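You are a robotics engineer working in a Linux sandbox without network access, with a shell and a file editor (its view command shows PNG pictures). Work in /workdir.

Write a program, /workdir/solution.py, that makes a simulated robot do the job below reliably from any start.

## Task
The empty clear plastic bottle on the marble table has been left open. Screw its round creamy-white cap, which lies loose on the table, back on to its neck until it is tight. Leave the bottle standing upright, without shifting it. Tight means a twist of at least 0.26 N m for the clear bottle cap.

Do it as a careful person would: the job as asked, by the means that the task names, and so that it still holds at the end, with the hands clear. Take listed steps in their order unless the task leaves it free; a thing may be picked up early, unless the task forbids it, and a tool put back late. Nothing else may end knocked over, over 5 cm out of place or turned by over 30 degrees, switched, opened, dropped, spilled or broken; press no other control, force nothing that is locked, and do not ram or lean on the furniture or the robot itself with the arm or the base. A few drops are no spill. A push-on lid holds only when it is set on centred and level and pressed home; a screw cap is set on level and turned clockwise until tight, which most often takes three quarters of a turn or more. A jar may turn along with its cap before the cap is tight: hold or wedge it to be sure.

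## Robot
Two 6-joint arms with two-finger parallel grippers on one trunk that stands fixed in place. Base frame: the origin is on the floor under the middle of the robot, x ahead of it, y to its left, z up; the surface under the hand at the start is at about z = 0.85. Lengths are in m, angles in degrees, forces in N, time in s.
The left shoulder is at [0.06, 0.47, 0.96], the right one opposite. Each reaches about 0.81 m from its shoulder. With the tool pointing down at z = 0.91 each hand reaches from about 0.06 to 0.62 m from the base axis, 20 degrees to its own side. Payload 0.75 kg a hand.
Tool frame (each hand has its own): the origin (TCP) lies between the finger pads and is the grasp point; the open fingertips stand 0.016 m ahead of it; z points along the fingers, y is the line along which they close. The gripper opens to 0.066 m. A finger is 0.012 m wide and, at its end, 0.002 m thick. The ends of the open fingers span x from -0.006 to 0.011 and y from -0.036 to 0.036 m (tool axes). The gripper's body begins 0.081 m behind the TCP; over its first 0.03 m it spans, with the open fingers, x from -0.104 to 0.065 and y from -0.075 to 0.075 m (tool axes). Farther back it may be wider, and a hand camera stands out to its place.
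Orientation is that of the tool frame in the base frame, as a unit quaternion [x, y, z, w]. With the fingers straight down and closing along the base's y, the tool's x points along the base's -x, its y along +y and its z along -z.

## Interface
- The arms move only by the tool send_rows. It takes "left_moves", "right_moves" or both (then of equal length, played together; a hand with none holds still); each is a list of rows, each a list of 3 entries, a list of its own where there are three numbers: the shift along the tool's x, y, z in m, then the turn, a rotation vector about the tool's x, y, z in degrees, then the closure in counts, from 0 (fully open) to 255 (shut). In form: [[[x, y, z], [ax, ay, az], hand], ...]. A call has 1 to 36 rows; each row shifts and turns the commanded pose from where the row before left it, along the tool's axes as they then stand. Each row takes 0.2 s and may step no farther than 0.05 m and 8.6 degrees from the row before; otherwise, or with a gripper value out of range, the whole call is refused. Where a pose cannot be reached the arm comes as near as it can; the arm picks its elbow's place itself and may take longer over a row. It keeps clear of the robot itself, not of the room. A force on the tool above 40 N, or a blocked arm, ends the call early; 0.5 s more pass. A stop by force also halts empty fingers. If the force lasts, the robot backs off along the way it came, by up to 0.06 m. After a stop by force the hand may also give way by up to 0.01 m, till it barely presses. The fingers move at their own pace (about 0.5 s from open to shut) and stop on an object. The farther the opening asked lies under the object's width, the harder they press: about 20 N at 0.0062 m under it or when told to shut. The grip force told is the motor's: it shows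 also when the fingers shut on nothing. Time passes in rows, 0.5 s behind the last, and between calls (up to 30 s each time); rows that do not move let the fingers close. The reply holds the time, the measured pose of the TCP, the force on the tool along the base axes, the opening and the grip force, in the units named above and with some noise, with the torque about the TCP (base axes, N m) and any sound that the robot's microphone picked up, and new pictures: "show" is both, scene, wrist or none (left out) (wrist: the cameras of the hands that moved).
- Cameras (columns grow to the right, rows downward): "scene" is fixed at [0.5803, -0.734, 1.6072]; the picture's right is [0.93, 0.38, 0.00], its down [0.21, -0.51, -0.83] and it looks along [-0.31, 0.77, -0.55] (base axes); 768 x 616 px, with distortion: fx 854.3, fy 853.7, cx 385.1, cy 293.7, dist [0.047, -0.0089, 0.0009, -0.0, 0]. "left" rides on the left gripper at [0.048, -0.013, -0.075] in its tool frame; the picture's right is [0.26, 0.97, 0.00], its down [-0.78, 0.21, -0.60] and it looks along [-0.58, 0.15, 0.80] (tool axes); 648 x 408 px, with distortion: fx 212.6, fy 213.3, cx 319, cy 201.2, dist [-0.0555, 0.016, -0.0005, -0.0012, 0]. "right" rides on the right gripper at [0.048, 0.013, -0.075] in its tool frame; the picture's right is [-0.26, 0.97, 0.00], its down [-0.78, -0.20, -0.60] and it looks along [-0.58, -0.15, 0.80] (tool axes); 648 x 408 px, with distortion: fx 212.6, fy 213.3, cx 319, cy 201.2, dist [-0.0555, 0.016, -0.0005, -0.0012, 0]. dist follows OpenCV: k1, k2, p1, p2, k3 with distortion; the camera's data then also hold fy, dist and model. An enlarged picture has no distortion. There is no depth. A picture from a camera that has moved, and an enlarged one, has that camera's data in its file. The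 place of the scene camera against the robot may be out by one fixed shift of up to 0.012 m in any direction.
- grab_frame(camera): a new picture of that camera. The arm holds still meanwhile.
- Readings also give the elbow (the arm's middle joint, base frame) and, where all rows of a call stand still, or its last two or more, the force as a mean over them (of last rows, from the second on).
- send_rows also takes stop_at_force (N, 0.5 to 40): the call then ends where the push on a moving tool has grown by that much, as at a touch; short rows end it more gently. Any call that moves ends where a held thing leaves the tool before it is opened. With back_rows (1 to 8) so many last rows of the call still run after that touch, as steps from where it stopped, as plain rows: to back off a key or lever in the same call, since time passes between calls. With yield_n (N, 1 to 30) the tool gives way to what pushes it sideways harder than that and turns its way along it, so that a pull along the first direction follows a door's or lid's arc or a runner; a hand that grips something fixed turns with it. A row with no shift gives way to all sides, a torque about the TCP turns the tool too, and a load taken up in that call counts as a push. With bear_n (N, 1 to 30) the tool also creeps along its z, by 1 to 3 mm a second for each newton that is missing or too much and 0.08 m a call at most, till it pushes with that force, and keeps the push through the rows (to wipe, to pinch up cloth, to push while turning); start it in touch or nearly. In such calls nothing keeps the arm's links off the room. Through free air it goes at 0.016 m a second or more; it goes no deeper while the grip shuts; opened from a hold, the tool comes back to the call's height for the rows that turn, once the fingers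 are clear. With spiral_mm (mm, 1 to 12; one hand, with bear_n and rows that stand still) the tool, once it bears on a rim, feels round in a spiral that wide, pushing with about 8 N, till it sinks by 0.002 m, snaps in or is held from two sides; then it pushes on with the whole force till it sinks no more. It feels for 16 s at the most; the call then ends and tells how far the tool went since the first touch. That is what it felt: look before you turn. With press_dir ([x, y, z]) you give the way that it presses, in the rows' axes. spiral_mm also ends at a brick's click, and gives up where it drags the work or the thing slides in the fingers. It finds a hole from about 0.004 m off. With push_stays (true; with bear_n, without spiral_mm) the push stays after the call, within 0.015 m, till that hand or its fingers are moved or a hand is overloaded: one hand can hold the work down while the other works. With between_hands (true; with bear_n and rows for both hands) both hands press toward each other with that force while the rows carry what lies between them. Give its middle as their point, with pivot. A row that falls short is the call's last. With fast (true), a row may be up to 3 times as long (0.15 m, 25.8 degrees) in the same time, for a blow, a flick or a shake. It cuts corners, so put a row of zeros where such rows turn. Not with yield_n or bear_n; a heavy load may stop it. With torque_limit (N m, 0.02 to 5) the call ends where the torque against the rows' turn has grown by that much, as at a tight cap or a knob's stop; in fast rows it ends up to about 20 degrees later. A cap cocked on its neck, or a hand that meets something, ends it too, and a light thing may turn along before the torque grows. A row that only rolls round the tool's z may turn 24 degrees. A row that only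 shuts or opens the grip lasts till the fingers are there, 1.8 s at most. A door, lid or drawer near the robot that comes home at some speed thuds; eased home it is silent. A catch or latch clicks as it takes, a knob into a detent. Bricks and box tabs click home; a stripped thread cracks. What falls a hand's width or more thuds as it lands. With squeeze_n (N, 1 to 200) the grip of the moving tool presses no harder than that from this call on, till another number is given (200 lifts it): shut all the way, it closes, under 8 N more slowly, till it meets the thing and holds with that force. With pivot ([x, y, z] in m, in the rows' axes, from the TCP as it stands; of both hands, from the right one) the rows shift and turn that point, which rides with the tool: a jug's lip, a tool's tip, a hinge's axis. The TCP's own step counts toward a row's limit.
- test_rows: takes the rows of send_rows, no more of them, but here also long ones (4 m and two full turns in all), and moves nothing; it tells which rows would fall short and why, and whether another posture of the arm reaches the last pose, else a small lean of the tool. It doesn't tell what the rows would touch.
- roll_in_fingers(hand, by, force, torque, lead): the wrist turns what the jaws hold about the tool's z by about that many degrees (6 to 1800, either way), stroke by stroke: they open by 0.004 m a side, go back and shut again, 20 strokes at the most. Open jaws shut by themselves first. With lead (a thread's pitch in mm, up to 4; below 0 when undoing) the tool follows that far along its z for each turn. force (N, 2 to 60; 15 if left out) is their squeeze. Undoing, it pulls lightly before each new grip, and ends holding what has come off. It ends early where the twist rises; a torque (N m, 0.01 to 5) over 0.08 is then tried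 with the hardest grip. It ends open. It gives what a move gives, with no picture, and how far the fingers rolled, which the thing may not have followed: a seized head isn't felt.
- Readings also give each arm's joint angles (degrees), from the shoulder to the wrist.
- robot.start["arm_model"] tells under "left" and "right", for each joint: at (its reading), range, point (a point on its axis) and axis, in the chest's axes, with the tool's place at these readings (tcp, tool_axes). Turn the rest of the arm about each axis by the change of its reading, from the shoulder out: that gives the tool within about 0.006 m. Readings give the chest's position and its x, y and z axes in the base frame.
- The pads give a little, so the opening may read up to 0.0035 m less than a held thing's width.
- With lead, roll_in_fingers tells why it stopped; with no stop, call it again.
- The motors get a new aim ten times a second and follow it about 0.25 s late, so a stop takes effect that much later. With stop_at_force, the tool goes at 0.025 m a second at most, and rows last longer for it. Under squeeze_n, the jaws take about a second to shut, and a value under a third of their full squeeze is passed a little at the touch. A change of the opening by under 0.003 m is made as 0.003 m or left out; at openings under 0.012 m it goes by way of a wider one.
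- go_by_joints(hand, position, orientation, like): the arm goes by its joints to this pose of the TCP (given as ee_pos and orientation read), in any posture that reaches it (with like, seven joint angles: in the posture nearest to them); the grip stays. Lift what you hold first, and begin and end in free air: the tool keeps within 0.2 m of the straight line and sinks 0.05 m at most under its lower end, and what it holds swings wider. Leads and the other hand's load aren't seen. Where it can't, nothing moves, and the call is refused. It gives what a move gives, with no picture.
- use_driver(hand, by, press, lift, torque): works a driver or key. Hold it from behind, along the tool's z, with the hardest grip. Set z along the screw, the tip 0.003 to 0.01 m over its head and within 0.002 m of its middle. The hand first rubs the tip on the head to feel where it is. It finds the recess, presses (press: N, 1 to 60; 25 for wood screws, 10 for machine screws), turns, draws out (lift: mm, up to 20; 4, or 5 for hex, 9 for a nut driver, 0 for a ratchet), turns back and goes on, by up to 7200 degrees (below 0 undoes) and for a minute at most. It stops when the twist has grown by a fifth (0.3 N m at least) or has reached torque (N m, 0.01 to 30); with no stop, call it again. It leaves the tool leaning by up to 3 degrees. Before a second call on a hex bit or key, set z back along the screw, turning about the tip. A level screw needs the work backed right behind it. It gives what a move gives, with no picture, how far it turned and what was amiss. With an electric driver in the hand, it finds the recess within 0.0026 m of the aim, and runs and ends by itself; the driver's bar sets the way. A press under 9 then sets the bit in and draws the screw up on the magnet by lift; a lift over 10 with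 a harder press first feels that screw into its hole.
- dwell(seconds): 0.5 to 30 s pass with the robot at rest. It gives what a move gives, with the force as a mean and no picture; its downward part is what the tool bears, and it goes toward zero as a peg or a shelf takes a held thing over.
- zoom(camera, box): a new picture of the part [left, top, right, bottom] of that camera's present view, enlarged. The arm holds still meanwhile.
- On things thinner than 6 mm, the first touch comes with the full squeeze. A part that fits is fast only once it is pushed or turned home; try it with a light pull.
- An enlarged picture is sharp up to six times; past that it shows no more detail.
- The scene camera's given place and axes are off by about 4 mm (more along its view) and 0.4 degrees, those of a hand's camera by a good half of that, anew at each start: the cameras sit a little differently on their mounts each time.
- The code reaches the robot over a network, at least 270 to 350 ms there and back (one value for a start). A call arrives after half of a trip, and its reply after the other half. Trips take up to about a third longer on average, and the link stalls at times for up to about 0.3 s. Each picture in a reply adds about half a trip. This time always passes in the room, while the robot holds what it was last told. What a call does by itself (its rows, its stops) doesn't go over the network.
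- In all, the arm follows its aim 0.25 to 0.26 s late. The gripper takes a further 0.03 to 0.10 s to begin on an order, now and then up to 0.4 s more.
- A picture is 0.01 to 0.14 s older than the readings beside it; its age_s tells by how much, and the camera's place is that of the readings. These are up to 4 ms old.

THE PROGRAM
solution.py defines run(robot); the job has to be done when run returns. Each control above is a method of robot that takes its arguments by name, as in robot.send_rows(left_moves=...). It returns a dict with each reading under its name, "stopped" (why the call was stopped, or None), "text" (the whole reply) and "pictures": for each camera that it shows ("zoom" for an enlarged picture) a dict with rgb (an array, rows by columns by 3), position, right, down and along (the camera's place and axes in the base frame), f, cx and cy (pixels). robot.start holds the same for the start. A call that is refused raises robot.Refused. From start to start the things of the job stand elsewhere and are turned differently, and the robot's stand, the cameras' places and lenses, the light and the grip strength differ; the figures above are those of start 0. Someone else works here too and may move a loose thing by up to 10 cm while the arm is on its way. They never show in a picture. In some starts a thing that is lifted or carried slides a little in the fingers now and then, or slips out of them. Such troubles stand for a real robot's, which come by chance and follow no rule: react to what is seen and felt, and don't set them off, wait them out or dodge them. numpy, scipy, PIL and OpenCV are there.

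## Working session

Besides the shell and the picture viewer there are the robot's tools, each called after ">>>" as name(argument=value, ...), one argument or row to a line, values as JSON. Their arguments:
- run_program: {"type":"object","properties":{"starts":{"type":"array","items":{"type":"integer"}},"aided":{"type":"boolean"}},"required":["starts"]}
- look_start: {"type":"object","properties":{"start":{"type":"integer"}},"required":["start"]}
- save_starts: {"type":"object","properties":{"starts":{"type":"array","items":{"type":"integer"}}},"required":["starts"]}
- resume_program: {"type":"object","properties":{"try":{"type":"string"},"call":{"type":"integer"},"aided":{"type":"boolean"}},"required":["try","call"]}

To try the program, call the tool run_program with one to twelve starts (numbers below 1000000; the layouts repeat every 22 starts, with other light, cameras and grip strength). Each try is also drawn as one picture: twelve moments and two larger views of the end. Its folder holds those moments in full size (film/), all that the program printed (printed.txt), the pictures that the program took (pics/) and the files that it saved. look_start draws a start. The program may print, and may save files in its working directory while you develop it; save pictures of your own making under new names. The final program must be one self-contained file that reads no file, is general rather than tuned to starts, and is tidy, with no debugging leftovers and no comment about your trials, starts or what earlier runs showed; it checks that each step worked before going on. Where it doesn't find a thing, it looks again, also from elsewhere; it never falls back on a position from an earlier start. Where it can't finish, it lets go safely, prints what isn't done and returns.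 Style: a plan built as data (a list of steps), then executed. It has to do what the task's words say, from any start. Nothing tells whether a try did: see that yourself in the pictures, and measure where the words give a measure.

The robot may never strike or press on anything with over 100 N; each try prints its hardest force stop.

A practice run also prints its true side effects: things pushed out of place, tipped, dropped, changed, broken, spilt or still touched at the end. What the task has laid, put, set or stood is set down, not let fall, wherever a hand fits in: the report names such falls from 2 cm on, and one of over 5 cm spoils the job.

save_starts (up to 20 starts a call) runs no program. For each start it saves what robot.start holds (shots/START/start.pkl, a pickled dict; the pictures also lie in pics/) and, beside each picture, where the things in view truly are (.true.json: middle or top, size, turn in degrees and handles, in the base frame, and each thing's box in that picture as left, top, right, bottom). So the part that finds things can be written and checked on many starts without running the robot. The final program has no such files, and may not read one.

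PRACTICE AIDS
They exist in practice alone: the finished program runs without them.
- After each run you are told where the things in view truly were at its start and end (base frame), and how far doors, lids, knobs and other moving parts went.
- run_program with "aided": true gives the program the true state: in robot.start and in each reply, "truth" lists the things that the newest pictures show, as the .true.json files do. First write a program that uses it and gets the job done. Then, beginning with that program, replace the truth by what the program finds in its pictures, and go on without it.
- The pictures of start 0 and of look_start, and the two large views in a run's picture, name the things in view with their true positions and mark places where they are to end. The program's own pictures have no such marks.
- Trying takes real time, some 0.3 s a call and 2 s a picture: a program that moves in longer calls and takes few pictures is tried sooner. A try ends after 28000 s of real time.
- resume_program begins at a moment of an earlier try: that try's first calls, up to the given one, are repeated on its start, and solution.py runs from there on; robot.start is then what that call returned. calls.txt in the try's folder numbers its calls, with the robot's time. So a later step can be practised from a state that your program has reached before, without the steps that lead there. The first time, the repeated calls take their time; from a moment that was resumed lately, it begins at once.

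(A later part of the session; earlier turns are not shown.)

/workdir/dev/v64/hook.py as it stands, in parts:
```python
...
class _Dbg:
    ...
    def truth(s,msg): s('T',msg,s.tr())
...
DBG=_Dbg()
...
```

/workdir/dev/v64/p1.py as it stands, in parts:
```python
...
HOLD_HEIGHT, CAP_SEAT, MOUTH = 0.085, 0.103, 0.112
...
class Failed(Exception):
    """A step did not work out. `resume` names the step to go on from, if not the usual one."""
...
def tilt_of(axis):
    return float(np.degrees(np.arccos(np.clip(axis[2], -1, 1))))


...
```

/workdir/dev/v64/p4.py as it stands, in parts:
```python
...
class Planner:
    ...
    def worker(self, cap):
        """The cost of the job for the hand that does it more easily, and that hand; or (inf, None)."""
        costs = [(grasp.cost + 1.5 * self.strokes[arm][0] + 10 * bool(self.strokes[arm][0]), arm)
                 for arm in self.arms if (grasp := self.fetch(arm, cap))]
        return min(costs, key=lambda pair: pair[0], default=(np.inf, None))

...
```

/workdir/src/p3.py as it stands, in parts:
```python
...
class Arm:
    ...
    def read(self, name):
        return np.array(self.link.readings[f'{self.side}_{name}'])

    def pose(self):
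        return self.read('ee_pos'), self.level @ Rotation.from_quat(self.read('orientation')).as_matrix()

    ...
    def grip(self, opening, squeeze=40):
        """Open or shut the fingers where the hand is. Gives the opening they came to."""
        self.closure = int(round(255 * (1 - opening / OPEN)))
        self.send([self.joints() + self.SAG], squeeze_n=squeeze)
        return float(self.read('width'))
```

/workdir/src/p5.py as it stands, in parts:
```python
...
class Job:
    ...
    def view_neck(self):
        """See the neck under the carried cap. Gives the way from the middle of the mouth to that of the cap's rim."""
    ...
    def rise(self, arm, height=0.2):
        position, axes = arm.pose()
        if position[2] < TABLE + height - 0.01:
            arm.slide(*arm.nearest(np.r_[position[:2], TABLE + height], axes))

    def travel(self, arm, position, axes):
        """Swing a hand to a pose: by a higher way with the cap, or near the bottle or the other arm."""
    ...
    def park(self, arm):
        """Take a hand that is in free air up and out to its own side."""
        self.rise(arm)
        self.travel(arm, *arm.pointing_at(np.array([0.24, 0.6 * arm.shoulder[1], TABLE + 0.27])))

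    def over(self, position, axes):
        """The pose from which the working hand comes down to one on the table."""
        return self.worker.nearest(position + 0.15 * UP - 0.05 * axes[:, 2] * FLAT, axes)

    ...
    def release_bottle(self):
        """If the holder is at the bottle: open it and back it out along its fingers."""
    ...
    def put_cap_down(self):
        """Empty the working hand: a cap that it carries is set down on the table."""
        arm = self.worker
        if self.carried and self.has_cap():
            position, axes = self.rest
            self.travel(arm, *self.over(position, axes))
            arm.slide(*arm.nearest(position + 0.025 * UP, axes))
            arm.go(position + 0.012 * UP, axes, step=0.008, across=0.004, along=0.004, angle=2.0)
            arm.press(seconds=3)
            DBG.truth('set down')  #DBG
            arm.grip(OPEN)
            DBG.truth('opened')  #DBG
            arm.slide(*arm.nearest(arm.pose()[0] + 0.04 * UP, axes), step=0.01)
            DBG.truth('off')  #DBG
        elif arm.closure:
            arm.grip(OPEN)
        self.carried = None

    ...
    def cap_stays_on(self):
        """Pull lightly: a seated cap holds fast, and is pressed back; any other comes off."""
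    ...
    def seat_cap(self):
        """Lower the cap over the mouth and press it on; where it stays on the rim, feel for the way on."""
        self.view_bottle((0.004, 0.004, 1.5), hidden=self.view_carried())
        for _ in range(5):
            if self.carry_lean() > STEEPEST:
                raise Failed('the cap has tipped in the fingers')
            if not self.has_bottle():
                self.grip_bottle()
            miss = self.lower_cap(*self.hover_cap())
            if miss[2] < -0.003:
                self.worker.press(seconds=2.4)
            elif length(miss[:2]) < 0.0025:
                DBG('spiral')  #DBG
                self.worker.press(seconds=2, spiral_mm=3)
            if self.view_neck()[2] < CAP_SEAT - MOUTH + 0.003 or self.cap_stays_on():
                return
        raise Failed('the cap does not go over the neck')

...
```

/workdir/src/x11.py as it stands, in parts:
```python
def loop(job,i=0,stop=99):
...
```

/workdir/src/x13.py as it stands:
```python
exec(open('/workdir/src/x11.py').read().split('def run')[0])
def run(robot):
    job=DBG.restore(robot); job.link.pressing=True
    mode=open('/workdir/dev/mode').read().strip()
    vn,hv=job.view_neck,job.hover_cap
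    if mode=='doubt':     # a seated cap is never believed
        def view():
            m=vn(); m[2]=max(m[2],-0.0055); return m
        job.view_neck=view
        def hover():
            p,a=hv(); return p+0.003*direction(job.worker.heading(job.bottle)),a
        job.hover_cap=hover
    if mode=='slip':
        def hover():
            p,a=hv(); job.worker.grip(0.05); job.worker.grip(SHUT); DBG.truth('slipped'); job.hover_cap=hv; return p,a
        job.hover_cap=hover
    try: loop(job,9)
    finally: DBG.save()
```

>>> resume_program(
  try="065_start145",
  call=97,
  aided=true,
)

```text
start 145: the program ran to its end; ended at 288 s after 102 calls; force stops 0; side effects: none; picture: runs/069_start145/film.png
truly, at the start (base frame, m): clear bottle middle [0.336, 0.031, 0.906], turned -7.0 degrees; clear bottle cap middle [0.52, 0.01, 0.858], turned -90.0 degrees; scale tare button middle [0.594, 0.065, 0.869], slid to -0.0 (shut 0.0, open 0.002); clean paper cup middle [0.6, 0.3, 0.892], turned -80.0 degrees; steel plate middle [0.633, -0.203, 0.864], turned -90.0 degrees
truly, at the end (base frame, m): clear bottle middle [0.335, 0.035, 0.906], turned -7.0 degrees; clear bottle cap middle [0.335, 0.035, 0.957], turned -13.0 degrees; clean paper cup middle [0.6, 0.3, 0.892], turned -80.0 degrees; short stirring stick middle [0.6, -0.369, 0.896], turned -3.0 degrees; clean paper cup middle [0.59, 0.395, 0.892], turned -125.0 degrees; mint-stained paper cup middle [0.595, -0.366, 0.892], turned -90.0 degrees
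truly, parts that move: scale tare button slides from 0 (shut) to 2 (open) mm: -0 at the start, -0 to -0 on the way, -0 at the end
/workdir/runs/065_start145/k8.pkl 0.0
```

>>> resume_program(
  try="065_start147",
  call=88,
  aided=true,
)

```text
start 147: the program ran to its end; ended at 289 s after 115 calls; force stops 1, the hardest at 40 N; side effects: none; picture: runs/070_start147/film.png
truly, at the start (base frame, m): clear bottle middle [0.306, -0.032, 0.906], turned 92.0 degrees; clear bottle cap middle [0.47, 0.01, 0.858], turned -90.0 degrees; scale tare button middle [0.544, 0.065, 0.869], slid to -0.0 (shut 0.0, open 0.002); clean paper cup middle [0.55, 0.3, 0.892], turned -80.0 degrees; steel plate middle [0.583, -0.203, 0.864], turned -90.0 degrees; steel plate middle [0.583, -0.202, 0.86], turned -90.0 degrees; scale middle [0.63, 0.12, 0.859], turned -90.0 degrees; short stirring stick middle [0.55, -0.369, 0.896], turned -3.0 degrees; mint-stained paper cup middle [0.545, -0.366, 0.892], turned -90.0 degrees
truly, at the end (base frame, m): clear bottle middle [0.311, -0.037, 0.906], turned 93.0 degrees; clear bottle cap middle [0.311, -0.037, 0.957], turned 2.0 degrees; clean paper cup middle [0.55, 0.3, 0.892], turned -80.0 degrees; clean paper cup middle [0.54, 0.395, 0.892], turned -125.0 degrees; short stirring stick middle [0.55, -0.369, 0.896], turned -3.0 degrees; mint-stained paper cup middle [0.545, -0.366, 0.892], turned -90.0 degrees; clean paper cup middle [0.55, 0.49, 0.892], turned -40.0 degrees; steel plate middle [0.583, -0.203, 0.864], turned -90.0 degrees; steel plate middle [0.583, -0.202, 0.86], turned -90.0 degrees; scale tare button middle [0.544, 0.065, 0.869], slid to -0.0 (shut 0.0, open 0.002)
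truly, parts that move: scale tare button slides from 0 (shut) to 2 (open) mm: -0 at the start, -0 to -0 on the way, -0 at the end
/workdir/runs/065_start147/k8.pkl 0.0
```

>>> resume_program(
  try="064_start134",
  call=109,
  aided=true,
)

```text
start 134: the program ran to its end; ended at 305 s after 95 calls; force stops 0; side effects: none; picture: runs/071_start134/film.png
truly, at the start (base frame, m): clear bottle middle [0.288, -0.084, 0.906], turned -102.0 degrees; clear bottle cap middle [0.47, 0.06, 0.858], turned -90.0 degrees; scale tare button middle [0.544, 0.115, 0.869], slid to -0.0 (shut 0.0, open 0.002); short stirring stick middle [0.55, -0.319, 0.896], turned -3.0 degrees; mint-stained paper cup middle [0.545, -0.316, 0.892], turned -90.0 degrees; steel plate middle [0.583, -0.153, 0.864], turned -90.0 degrees; steel plate middle [0.583, -0.152, 0.86], turned -90.0 degrees; purple-stained paper cup middle [0.643, -0.283, 0.892], turned -90.0 degrees; scale middle [0.63, 0.17, 0.859], turned -90.0 degrees; clean paper cup middle [0.55, 0.35, 0.892], turned -80.0 degrees
truly, at the end (base frame, m): clear bottle middle [0.377, -0.049, 0.906], turned -106.0 degrees; clear bottle cap middle [0.377, -0.049, 0.957], turned -32.0 degrees; clean paper cup middle [0.55, 0.35, 0.892], turned -80.0 degrees; mint-stained paper cup middle [0.545, -0.316, 0.892], turned -90.0 degrees; clean paper cup middle [0.54, 0.445, 0.892], turned -125.0 degrees; scale tare button middle [0.544, 0.115, 0.869], slid to -0.0 (shut 0.0, open 0.002)
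truly, parts that move: scale tare button slides from 0 (shut) to 2 (open) mm: -0 at the start, -0 to -0 on the way, -0 at the end
/workdir/runs/064_start134/k8.pkl 0.0
```

```bash
cd /workdir; for d in runs/069* runs/070* runs/071*; do echo $d; grep -v 'fit \|carried\|settle' $d/log.txt | sed -n '/] down/,/stroke/p' | cut -c1-170; done
```

```text
runs/069_start145
[109] down
[113] T miss [ 0.6 -4.6  0.5] piv -21  tle[0.335, 0.035, 0.906] y-7.0 t0 cap[0.335, 0.031, 0.971] y-105.0 t3
[113] recentre
[121] T miss [-0.3 -0.1  0.8] piv -26  tle[0.335, 0.035, 0.906] y-7.0 t0 cap[0.334, 0.036, 0.97] y-105.0 t3
[121] spiral
[122]   # send_rows None ['the left tool went since the first touch: [-0.0025, 0.001, -0.0011]']
[126] T miss [  0.9  -1.1 -10.1] piv -26  tle[0.333, 0.036, 0.906] y-7.0 t0 cap[0.333, 0.036, 0.96] y-110.0 t0
[127] T pulled 0.2 [ -3.2  10.6 -12.7] tle[0.329, 0.039, 0.906] y-6.0 t0 cap[0.329, 0.039, 0.96] y-110.0 t0
[128] T released tle[0.33, 0.038, 0.906] y-7.0 t0 cap[0.331, 0.037, 0.96] y-110.0 t1
[128] == screw the cap tight 174.2
[130] stroke 0 106.34377026098596 -53.656229739014044
runs/070_start147
[114] down
[118] T miss [1.9 0.9 3.4] piv -20  tle[0.307, -0.035, 0.906] y92.0 t0 cap[0.309, -0.035, 0.971] y-79.0 t3
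[118] recentre
[123] T miss [0.9 0.3 2.7] piv -20  tle[0.307, -0.035, 0.906] y92.0 t0 cap[0.307, -0.035, 0.97] y-79.0 t3
[123] spiral
[124]   # send_rows None ['the right tool went since the first touch: [0.0, 0.0, -0.0015]']
[128] T miss [ 0.1  0.1 -6.8] piv -24  tle[0.307, -0.035, 0.906] y93.0 t0 cap[0.307, -0.034, 0.96] y-78.0 t0
[129] T pulled 2.6 [ -2.  -13.5  -7.4] tle[0.303, -0.037, 0.906] y92.0 t0 cap[0.301, -0.036, 0.963] y-78.0 t0
[130]   # send_rows stopped in row 6 (left hand): the force on the tool passed its limit at 40 N (the readings are from after the stop); the commanded pose is now the mea
[130] T released tle[0.303, -0.036, 0.906] y93.0 t0 cap[0.302, -0.037, 0.961] y-76.0 t0
[130] == screw the cap tight 173.3
[132] stroke 0 55.457666161683484 -104.54233383831652
runs/071_start134
[125] down
[129] T miss [1.9 3.2 2.8] piv -32  tle[0.376, -0.049, 0.906] y-103.0 t0 cap[0.378, -0.047, 0.97] y-106.0 t2
[129] recentre
[136] T miss [ 0.2 -0.2  0.2] piv -33  tle[0.376, -0.05, 0.906] y-103.0 t0 cap[0.377, -0.05, 0.969] y-106.0 t1
[136] spiral
[137]   # send_rows None ['the right tool went since the first touch: [0.0013, 0.0004, -0.0003]']
[141] T miss [-0.9 -1.  -5.4] piv -36  tle[0.379, -0.048, 0.906] y-103.0 t0 cap[0.379, -0.048, 0.96] y-105.0 t0
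[142] T pulled 3.8 [-6.2  1.8 -8.7] tle[0.376, -0.05, 0.906] y-103.0 t1 cap[0.377, -0.052, 0.964] y-105.0 t1
[143] T released tle[0.378, -0.049, 0.906] y-103.0 t1 cap[0.379, -0.049, 0.961] y-105.0 t2
[143] == screw the cap tight 205.8
[145] stroke 0 47.74254914186882 -112.25745085813118
```

```bash
cd /workdir; python - <<'E'
p=open('src/p5.py').read()
p=p.replace('''            if self.view_neck()[2] < CAP_SEAT - MOUTH + 0.003 or self.cap_stays_on():
                return
''','''            sunk = self.view_neck()[2] < (CAP_SEAT - MOUTH) / 2
            if (sunk and tilt_of(self.worker.pose()[1] @ self.carried.axis) < 7) or self.cap_stays_on():
                return
''')
open('src/p5.py','w').write(p)
E
echo slip > dev/mode; dev/mk x13
```

```text
1719 solution.py
```

>>> resume_program(
  try="065_start145",
  call=97,
  aided=true,
)

```text
start 145: the program ran to its end; ended at 288 s after 107 calls; force stops 0; side effects: none; picture: runs/072_start145/film.png
truly, at the start (base frame, m): clear bottle middle [0.336, 0.031, 0.906], turned -7.0 degrees; clear bottle cap middle [0.52, 0.01, 0.858], turned -90.0 degrees; scale tare button middle [0.594, 0.065, 0.869], slid to -0.0 (shut 0.0, open 0.002); clean paper cup middle [0.6, 0.3, 0.892], turned -80.0 degrees; steel plate middle [0.633, -0.203, 0.864], turned -90.0 degrees
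truly, at the end (base frame, m): clear bottle middle [0.336, 0.035, 0.906], turned -7.0 degrees; clear bottle cap middle [0.336, 0.035, 0.957], turned -26.0 degrees; clean paper cup middle [0.6, 0.3, 0.892], turned -80.0 degrees; short stirring stick middle [0.6, -0.369, 0.896], turned -3.0 degrees; clean paper cup middle [0.59, 0.395, 0.892], turned -125.0 degrees; mint-stained paper cup middle [0.595, -0.366, 0.892], turned -90.0 degrees
truly, parts that move: scale tare button slides from 0 (shut) to 2 (open) mm: -0 at the start, -0 to -0 on the way, -0 at the end
/workdir/runs/065_start145/k8.pkl 0.0
```

>>> resume_program(
  try="065_start147",
  call=88,
  aided=true,
)

```text
start 147: the program ran to its end; ended at 256 s after 100 calls; force stops 0; side effects: none; picture: runs/073_start147/film.png
truly, at the start (base frame, m): clear bottle middle [0.306, -0.032, 0.906], turned 92.0 degrees; clear bottle cap middle [0.47, 0.01, 0.858], turned -90.0 degrees; scale tare button middle [0.544, 0.065, 0.869], slid to -0.0 (shut 0.0, open 0.002); clean paper cup middle [0.55, 0.3, 0.892], turned -80.0 degrees; steel plate middle [0.583, -0.203, 0.864], turned -90.0 degrees; steel plate middle [0.583, -0.202, 0.86], turned -90.0 degrees; scale middle [0.63, 0.12, 0.859], turned -90.0 degrees; short stirring stick middle [0.55, -0.369, 0.896], turned -3.0 degrees; mint-stained paper cup middle [0.545, -0.366, 0.892], turned -90.0 degrees
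truly, at the end (base frame, m): clear bottle middle [0.308, -0.033, 0.906], turned 93.0 degrees; clear bottle cap middle [0.308, -0.033, 0.957], turned 4.0 degrees; clean paper cup middle [0.55, 0.3, 0.892], turned -80.0 degrees; clean paper cup middle [0.54, 0.395, 0.892], turned -125.0 degrees; short stirring stick middle [0.55, -0.369, 0.896], turned -3.0 degrees; mint-stained paper cup middle [0.545, -0.366, 0.892], turned -90.0 degrees; clean paper cup middle [0.55, 0.49, 0.892], turned -40.0 degrees; steel plate middle [0.583, -0.203, 0.864], turned -90.0 degrees; scale tare button middle [0.544, 0.065, 0.869], slid to -0.0 (shut 0.0, open 0.002); steel plate middle [0.583, -0.202, 0.86], turned -90.0 degrees
truly, parts that move: scale tare button slides from 0 (shut) to 2 (open) mm: -0 at the start, -0 to -0 on the way, -0 at the end
/workdir/runs/065_start147/k8.pkl 0.0
```

>>> resume_program(
  try="064_start134",
  call=109,
  aided=true,
)

```text
start 134: the program ran to its end; ended at 546 s after 272 calls; force stops 2, the hardest at 40 N; side effects: none; picture: runs/074_start134/film.png
truly, at the start (base frame, m): clear bottle middle [0.288, -0.084, 0.906], turned -102.0 degrees; clear bottle cap middle [0.47, 0.06, 0.858], turned -90.0 degrees; scale tare button middle [0.544, 0.115, 0.869], slid to -0.0 (shut 0.0, open 0.002); short stirring stick middle [0.55, -0.319, 0.896], turned -3.0 degrees; mint-stained paper cup middle [0.545, -0.316, 0.892], turned -90.0 degrees; steel plate middle [0.583, -0.153, 0.864], turned -90.0 degrees; steel plate middle [0.583, -0.152, 0.86], turned -90.0 degrees; purple-stained paper cup middle [0.643, -0.283, 0.892], turned -90.0 degrees; scale middle [0.63, 0.17, 0.859], turned -90.0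 degrees; clean paper cup middle [0.55, 0.35, 0.892], turned -80.0 degrees
truly, at the end (base frame, m): clear bottle middle [0.373, -0.057, 0.906], turned -108.0 degrees; clear bottle cap middle [0.373, -0.057, 0.957], turned -23.0 degrees; clean paper cup middle [0.55, 0.35, 0.892], turned -80.0 degrees; mint-stained paper cup middle [0.545, -0.316, 0.892], turned -90.0 degrees; scale tare button middle [0.544, 0.115, 0.869], slid to -0.0 (shut 0.0, open 0.002)
truly, parts that move: scale tare button slides from 0 (shut) to 2 (open) mm: -0 at the start, -0 to -0 on the way, -0 at the end
/workdir/runs/064_start134/k8.pkl 0.0
FAILED set the cap on the neck : the right hand was stopped on its way
FAILED clear the view : the right hand was stopped on its way
FAILED clear the view : the right hand was stopped on its way
```

```bash
cd /workdir; for d in runs/072* runs/073* runs/074*; do echo $d; grep -v 'carried\|settle' $d/log.txt | sed -n '/T slipped/,/T turned/p' | cut -c1-170 | head -24; done
```

```text
runs/072_start145
[119] T slipped tle[0.335, 0.035, 0.906] y-7.0 t0 cap[0.335, 0.035, 0.96] y-105.0 t0
[120] down
[122] fit cap left 0.31 [0.3365 0.0254 0.9744] [-3.5  3. ] [-0.  -8.2 22.4]
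[123] fit cap left 0.32 [0.3371 0.0258 0.9751] [-2.8  2.6] [-0.3 -7.9 23.1]
[125] fit bottle neck 0.41 [0.3326 0.0299 0.8579] [ 0.6 -0.8] [-2.7 -4.9  7.9]
[125] T miss [-0.1  0.2  6.3] piv -23  tle[0.336, 0.034, 0.906] y-7.0 t0 cap[0.337, 0.034, 0.96] y-105.0 t1
[125] spiral
[126]   # send_rows None ['the left tool went since the first touch: [-0.0019, 0.0008, 0.0002]']
[128] fit cap left 0.3 [0.336  0.0254 0.974 ] [-5.   2.7] [ 0.3 -9.2 22. ]
[129] fit cap left 0.32 [0.3348 0.0258 0.9742] [-3.   1.3] [-0.7 -9.1 22.2]
[131] fit bottle neck 0.43 [0.3312 0.0301 0.8582] [ 0.3 -0.5] [-3.4 -5.4  8.2]
[131] T miss [ 0.2 -0.1  6.2] piv -23  tle[0.335, 0.035, 0.906] y-7.0 t0 cap[0.335, 0.035, 0.96] y-105.0 t0
[132] T pulled 3.4 [-1.8  4.9 -6.7] tle[0.332, 0.037, 0.906] y-7.0 t0 cap[0.33, 0.037, 0.964] y-105.0 t0
[133] T released tle[0.333, 0.036, 0.906] y-7.0 t0 cap[0.333, 0.035, 0.96] y-106.0 t1
[133] == screw the cap tight 175.5
[135] stroke 0 106.34377026098596 -53.656229739014044
[135] travel left 0.19 [0.029 0.024 0.029]
[140] fit cap left 0.7 [0.331  0.0287 0.956 ] [-0.5 -0.3] [-2.1 -7.4  4. ]
[143] fit cap left 0.69 [0.3305 0.0288 0.9564] [ 0.1 -0.4] [-2.5 -7.3  4.4]
[145] T before regrip tle[0.333, 0.036, 0.906] y-7.0 t0 cap[0.333, 0.036, 0.96] y-106.0 t0
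[147] T turned 23 torque 0.06 twist 0.00 holder -0.02 w0.054 tle[0.333, 0.036, 0.906] y-7.0 t0 cap[0.333, 0.036, 0.96] y-129.0 t0
runs/073_start147
[109] T slipped tle[0.307, -0.035, 0.906] y92.0 t0 cap[0.307, -0.035, 0.96] y-76.0 t0
[110] down
[112] fit cap right 0.73 [ 0.3095 -0.0371  0.9542] [1.2 0.9] [ 1.6 -3.   2.2]
[114] fit bottle neck 0.36 [ 0.3098 -0.0376  0.8498] [-0.3 -0. ] [ 1.5 -2.7 -0.2]
[114] T miss [ 0.4  0.7 -7.5] piv -22  tle[0.308, -0.035, 0.906] y92.0 t0 cap[0.308, -0.034, 0.96] y-76.0 t0
[117] fit cap right 0.75 [ 0.3101 -0.0371  0.9544] [0.8 1.4] [ 2.2 -2.9  2.4]
[119] fit bottle neck 0.37 [ 0.3103 -0.0378  0.8495] [-0.2  0.2] [ 2.1 -3.6 -0.5]
[119] T miss [ 0.4  0.5 -7.1] piv -22  tle[0.308, -0.034, 0.906] y93.0 t0 cap[0.308, -0.034, 0.96] y-76.0 t0
[119] T released tle[0.308, -0.034, 0.906] y93.0 t0 cap[0.308, -0.034, 0.96] y-76.0 t0
[119] == screw the cap tight 145.2
[121] stroke 0 55.457666161683484 -104.54233383831652
[121] travel right 0 [0.011 0.011 0.018]
[124] fit cap right 0.73 [ 0.3109 -0.0362  0.9553] [-2.3  2.1] [ 2.6 -2.   3.3]
[127] fit cap right 0.76 [ 0.3108 -0.0362  0.9554] [-1.7  1.4] [ 2.5 -2.   3.4]
[132] T before regrip tle[0.308, -0.035, 0.906] y93.0 t0 cap[0.308, -0.035, 0.96] y-76.0 t0
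[134] T turned 24 torque 0.08 twist 0.00 holder -0.01 w0.0526 tle[0.308, -0.035, 0.906] y93.0 t0 cap[0.308, -0.035, 0.96] y-101.0 t0
runs/074_start134
[128] T slipped tle[0.376, -0.05, 0.906] y-103.0 t0 cap[0.376, -0.05, 0.96] y-105.0 t0
[129] down
[131] fit cap right 0.37 [ 0.3806 -0.0551  0.9663] [0.3 2.7] [ 3.6 -5.7 14.3]
[132] fit cap right 0.44 [ 0.3783 -0.0494  0.9755] [14.  12.7] [ 3.3  1.4 23.1]
[134] fit bottle neck 0.29 [ 0.3798 -0.0544  0.8507] [ 0.2 -0.3] [ 3.  -5.7  0.7]
[134] T miss [ 0.2  7.3 12.4] piv -52  tle[0.377, -0.049, 0.906] y-103.0 t0 cap[0.377, -0.049, 0.96] y-105.0 t0
[134] recentre
[144] fit cap right 0.31 [ 0.3743 -0.0586  0.9764] [13.2 20.4] [ 3.1 -0.7 22.6]
[145] fit cap right 0.31 [ 0.3729 -0.0589  0.9767] [12.5 20.7] [ 1.6 -1.  22.9]
[147] fit bottle neck 0.3 [ 0.3762 -0.0616  0.8505] [0.2 1. ] [ 2.4 -7.6 -0.5]
[147] T miss [-0.5  6.8 13.3] piv -52  tle[0.374, -0.053, 0.907] y-103.0 t2 cap[0.374, -0.055, 0.961] y-104.0 t2
[147] recentre
[154]   # send_rows stopped in row 2 (right hand): the force on the tool passed its limit at 40 N (the readings are from after the stop); the commanded pose is now the me
[155] T pulled 12.9 [ 0.6  1.3 -9.3] tle[0.372, -0.059, 0.906] y-106.0 t0 cap[0.371, -0.058, 0.975] y-104.0 t3
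[155] FAILED the right hand was stopped on its way
[155] T  tle[0.372, -0.059, 0.906] y-106.0 t0 cap[0.371, -0.058, 0.975] y-104.0 t3
[155] == clear the view 208.3
[155] travel right 0.23 [0.047 0.041 0.053]
[163]   # send_rows None ['right hand out of reach, approached as far as the arm can: row 1 (row 1: the arm would meet the other arm; short by 0.011 m and 1.0 degrees)']
[164]   # send_rows None ['right hand out of reach, approached as far as the arm can: row 1 (row 1: the arm would meet the other arm; short by 0.018 m and 2.0 degrees)']
[165]   # send_rows None ['right hand out of reach, approached as far as the arm can: row 1 (row 1: the arm would meet the other arm; short by 0.018 m and 2.0 degrees)']
[166]   # send_rows None ['right hand out of reach, approached as far as the arm can: row 1 (row 1: the arm would meet the other arm; short by 0.018 m and 2.0 degrees)']
[167]   # send_rows None ['right hand out of reach, approached as far as the arm can: row 1 (row 1: the arm would meet the other arm; short by 0.017 m and 2.0 degrees)']
[168]   # send_rows None ['right hand out of reach, approached as far as the arm can: row 1 (row 1: the arm would meet the other arm; short by 0.018 m and 2.0 degrees)']
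```

```bash
cd /workdir; python - <<'E'
p=open('src/p5.py').read()
p=p.replace('''            position, axes = self.rest
            self.travel(arm, *self.over(position, axes))
''','''            position, axes = self.rest
            self.rise(arm, 0.18)
            self.release_bottle()
            self.park(self.holder)
            self.travel(arm, *self.over(position, axes))
''')
open('src/p5.py','w').write(p)
p=open('src/x13.py').read()
p=p.replace("    try: loop(job,9)","""    if mode=='lost':
        def hover():
            p,a=hv(); job.worker.grip(0.052); DBG.truth('slipped'); job.hover_cap=hv; return p,a
        job.hover_cap=hover
    if mode=='abort':
        def hover():
            p,a=hv(); job.hover_cap=hv; raise Failed('test')
        job.hover_cap=hover
    try: loop(job,9)""")
open('src/x13.py','w').write(p)
E
echo lost > dev/mode; dev/mk x13
```

```text
1730 solution.py
```

>>> resume_program(
  try="064_start134",
  call=109,
  aided=true,
)

```text
start 134: the program ran to its end; ended at 280 s after 86 calls; force stops 0; side effects: none; picture: runs/075_start134/film.png
truly, at the start (base frame, m): clear bottle middle [0.288, -0.084, 0.906], turned -102.0 degrees; clear bottle cap middle [0.47, 0.06, 0.858], turned -90.0 degrees; scale tare button middle [0.544, 0.115, 0.869], slid to -0.0 (shut 0.0, open 0.002); short stirring stick middle [0.55, -0.319, 0.896], turned -3.0 degrees; mint-stained paper cup middle [0.545, -0.316, 0.892], turned -90.0 degrees; steel plate middle [0.583, -0.153, 0.864], turned -90.0 degrees; steel plate middle [0.583, -0.152, 0.86], turned -90.0 degrees; purple-stained paper cup middle [0.643, -0.283, 0.892], turned -90.0 degrees; scale middle [0.63, 0.17, 0.859], turned -90.0 degrees; clean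 paper cup middle [0.55, 0.35, 0.892], turned -80.0 degrees
truly, at the end (base frame, m): clear bottle middle [0.376, -0.05, 0.906], turned -104.0 degrees; clear bottle cap middle [0.376, -0.05, 0.957], turned -27.0 degrees; clean paper cup middle [0.55, 0.35, 0.892], turned -80.0 degrees; mint-stained paper cup middle [0.545, -0.316, 0.892], turned -90.0 degrees; scale tare button middle [0.544, 0.115, 0.869], slid to -0.0 (shut 0.0, open 0.002)
truly, parts that move: scale tare button slides from 0 (shut) to 2 (open) mm: -0 at the start, -0 to -0 on the way, -0 at the end
/workdir/runs/064_start134/k8.pkl 0.0
```

```bash
cd /workdir; echo abort > dev/mode
```

```text
(no output)
```

>>> resume_program(
  try="064_start134",
  call=109,
  aided=true,
)

```text
start 134: the program ran to its end; ended at 528 s after 244 calls; force stops 0; side effects: none; picture: runs/076_start134/film.png
truly, at the start (base frame, m): clear bottle middle [0.288, -0.084, 0.906], turned -102.0 degrees; clear bottle cap middle [0.47, 0.06, 0.858], turned -90.0 degrees; scale tare button middle [0.544, 0.115, 0.869], slid to -0.0 (shut 0.0, open 0.002); short stirring stick middle [0.55, -0.319, 0.896], turned -3.0 degrees; mint-stained paper cup middle [0.545, -0.316, 0.892], turned -90.0 degrees; steel plate middle [0.583, -0.153, 0.864], turned -90.0 degrees; steel plate middle [0.583, -0.152, 0.86], turned -90.0 degrees; purple-stained paper cup middle [0.643, -0.283, 0.892], turned -90.0 degrees; scale middle [0.63, 0.17, 0.859], turned -90.0 degrees; clean paper cup middle [0.55, 0.35, 0.892], turned -80.0 degrees
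truly, at the end (base frame, m): clear bottle middle [0.381, -0.05, 0.906], turned -105.0 degrees; clear bottle cap middle [0.381, -0.05, 0.957], turned -10.0 degrees; clean paper cup middle [0.55, 0.35, 0.892], turned -80.0 degrees; mint-stained paper cup middle [0.545, -0.316, 0.892], turned -90.0 degrees; scale tare button middle [0.544, 0.115, 0.869], slid to -0.0 (shut 0.0, open 0.002)
truly, parts that move: scale tare button slides from 0 (shut) to 2 (open) mm: -0 at the start, -0 to -0 on the way, -0 at the end
/workdir/runs/064_start134/k8.pkl 0.0
FAILED set the cap on the neck : test
```

```bash
cd /workdir; grep -v 'carried\|settle' runs/075*/log.txt | sed -n '/T slipped/,/T turned/p' | cut -c1-170 | head -24; echo; grep -v 'carried\|settle\|fit ' runs/076*/log.txt | sed -n '/T pulled/,/== choose/p' | cut -c1-170 | head -34
```

```text
[126] T slipped tle[0.376, -0.05, 0.906] y-103.0 t0 cap[0.376, -0.05, 0.96] y-106.0 t0
[127] down
[127] T released tle[0.376, -0.05, 0.906] y-103.0 t0 cap[0.376, -0.05, 0.96] y-106.0 t0
[131] fit cap right 0.77 [ 0.3788 -0.0558  0.9501] [0.8 1.2] [ 2.9 -5.7 -1.9]
[131] == screw the cap tight 176.0
[133] stroke 0 47.74254914186882 -112.25745085813118
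[133] travel right 0 [0.015 0.014 0.014]
[136] fit cap right 0.72 [ 0.3811 -0.0553  0.9542] [-1.2 -0. ] [ 5.  -5.3  2.2]
[139] fit cap right 0.71 [ 0.3804 -0.0559  0.9544] [0.  0.7] [ 4.4 -5.8  2.4]
[142] T before regrip tle[0.376, -0.05, 0.906] y-103.0 t0 cap[0.376, -0.05, 0.96] y-106.0 t0
[144] T turned 24 torque 0.09 twist 0.00 holder 0.01 w0.0505 tle[0.376, -0.05, 0.906] y-103.0 t0 cap[0.376, -0.05, 0.96] y-130.0 t0

[125] T pulled 9.6 [ 0.6  0.9 -9.6] tle[0.376, -0.05, 0.906] y-103.0 t0 cap[0.375, -0.049, 0.982] y-106.0 t1
[125] FAILED test
[125] T  tle[0.376, -0.05, 0.906] y-103.0 t0 cap[0.375, -0.049, 0.982] y-106.0 t1
[125] == clear the view 169.2
[127] T holder open [ 0.3887 -0.0427  0.9217] 0.0657 tle[0.376, -0.05, 0.906] y-103.0 t0 cap[0.371, -0.044, 1.024] y-106.0 t1
[128] T holder up [ 0.3896 -0.043   0.9346] [ -0.6   2.4 -10.3] tle[0.376, -0.05, 0.906] y-103.0 t0 cap[0.371, -0.044, 1.025] y-106.0 t1
[131] travel left 0 [0.074 0.071 0.1  ]
[132] by joints [ 45.175  -17.6811  96.969    1.4227 100.779   -4.8868] [ 45.423  -16.3494  97.8045   1.0539 100.4034  -4.66  ] 184.2
[132] travel right 0.18 [0.054 0.054 0.088]
[137] T set down tle[0.376, -0.05, 0.906] y-103.0 t0 cap[0.479, 0.06, 0.861] y-88.0 t1
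[138] T opened tle[0.376, -0.05, 0.906] y-103.0 t0 cap[0.48, 0.059, 0.858] y-88.0 t0
[139] T off tle[0.376, -0.05, 0.906] y-103.0 t0 cap[0.48, 0.059, 0.858] y-88.0 t0
[140] travel right 0 [0.1 0.1 0.1]
[141] travel left 0 [0.1 0.1 0.1]
[142] == find the bottle and the cap 207.2
[144] search bottle scene [ 0.3782 -0.0559  0.85  ] [(0.6, 0), (0.33, 0), (0.32, 1), (0.32, 0), (0.31, 1), (0.21, 1)]
[148] search cap scene [0.4715 0.0541 0.85  ] [(0.72, 1), (0.45, 0), (0.4, 180), (0.39, 180), (0.38, 180), (0.32, 0)]
[150] == choose the hands 207.2
```

```bash
cd /workdir; ls; ls src dev; wc -l src/*; cat dev/mk; cat dev/final
```

```text
dev
pics
runs
shots
solution.py
src
start0
view
dev:
an1.py
an10.py
an10b.py
an11.py
an11b.py
an12.py
an13.py
an14.py
an15.py
an16.py
an17.py
an18.py
an19.py
an2.py
an20.py
an21.py
an22.py
an23.py
an24.py
an25.py
an26.py
an27.py
an28.py
an29.py
an3.py
an30.py
an31.py
an32.py
an33.py
an34.py
an35.py
an36.pkl
an36.py
an37.py
an38.py
an4.py
an5.py
an6.py
an7.py
an8.py
an9.py
c1.py
c2.py
dist.py
ds.py
dv.py
e1.py
e2.py
e3.py
e4.py
e5.py
e6.py
e7.py
final
final_041.py
final_058.py
fits.py
idx.py
kin.py
lg
lib0.py
lib1.py
lib2.py
mc.py
mk
mode
mont.py
p4_staged.py
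patch1.py
patch2.py
pm.py
show.py
show2.py
sights.py
sm.py
t1.py
t2.py
t3.py
t4.py
t5.py
t6.py
t7.py
t8.py
v29
v39
v48
v58
v64
vis0.py
vis1.py
vis2.py

src:
hook.py
p1.py
p2.py
p3.py
p4.py
p5.py
x1.py
x10.py
x11.py
x12.py
x13.py
x2.py
x3.py
x4.py
x5.py
x6.py
x7.py
x8.py
x9.py
   52 src/hook.py
   95 src/p1.py
  348 src/p2.py
  312 src/p3.py
  202 src/p4.py
  695 src/p5.py
    4 src/x1.py
   14 src/x10.py
   15 src/x11.py
   16 src/x12.py
   26 src/x13.py
   16 src/x2.py
   32 src/x3.py
   17 src/x4.py
   20 src/x5.py
   22 src/x6.py
   16 src/x7.py
   14 src/x8.py
   22 src/x9.py
 1938 total
#!/bin/bash
cd /workdir; cat src/p1.py src/p2.py src/p3.py src/p4.py src/p5.py src/hook.py src/${1}.py > solution.py; python -c "import ast;ast.parse(open('solution.py').read())" && wc -l solution.py
#!/bin/bash
cd /workdir; cat src/p1.py src/p2.py src/p3.py src/p4.py src/p5.py | grep -v '#DBG$' > solution.py
python - <<'P'
import ast,re
s=open('solution.py').read(); t=ast.parse(s); assert 'DBG' not in s
names=set()
for n in ast.walk(t):
    if isinstance(n,(ast.FunctionDef,ast.ClassDef)): names.add(n.name)
    if isinstance(n,ast.Name) and isinstance(n.ctx,ast.Store): names.add(n.id)
    if isinstance(n,ast.Attribute) and isinstance(n.ctx,ast.Store): names.add(n.attr)
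    if isinstance(n,ast.alias): names.add(n.asname or n.name)
print('once:',[n for n in names if len(re.findall(r'\b'+n+r'\b',s))<2])
for f in ast.walk(t):
    if isinstance(f,ast.FunctionDef):
        st={n.id for n in ast.walk(f) if isinstance(n,ast.Name) and isinstance(n.ctx,ast.Store)}|{a.arg for a in f.args.args}
        ld={n.id for n in ast.walk(f) if isinstance(n,ast.Name) and isinstance(n.ctx,ast.Load)}
        if st-ld-{'_','self'}: print('unused',f.name,st-ld-{'_','self'})
print(len(s.split('\n')),'lines; longest',max(map(len,s.split('\n'))))
P
```

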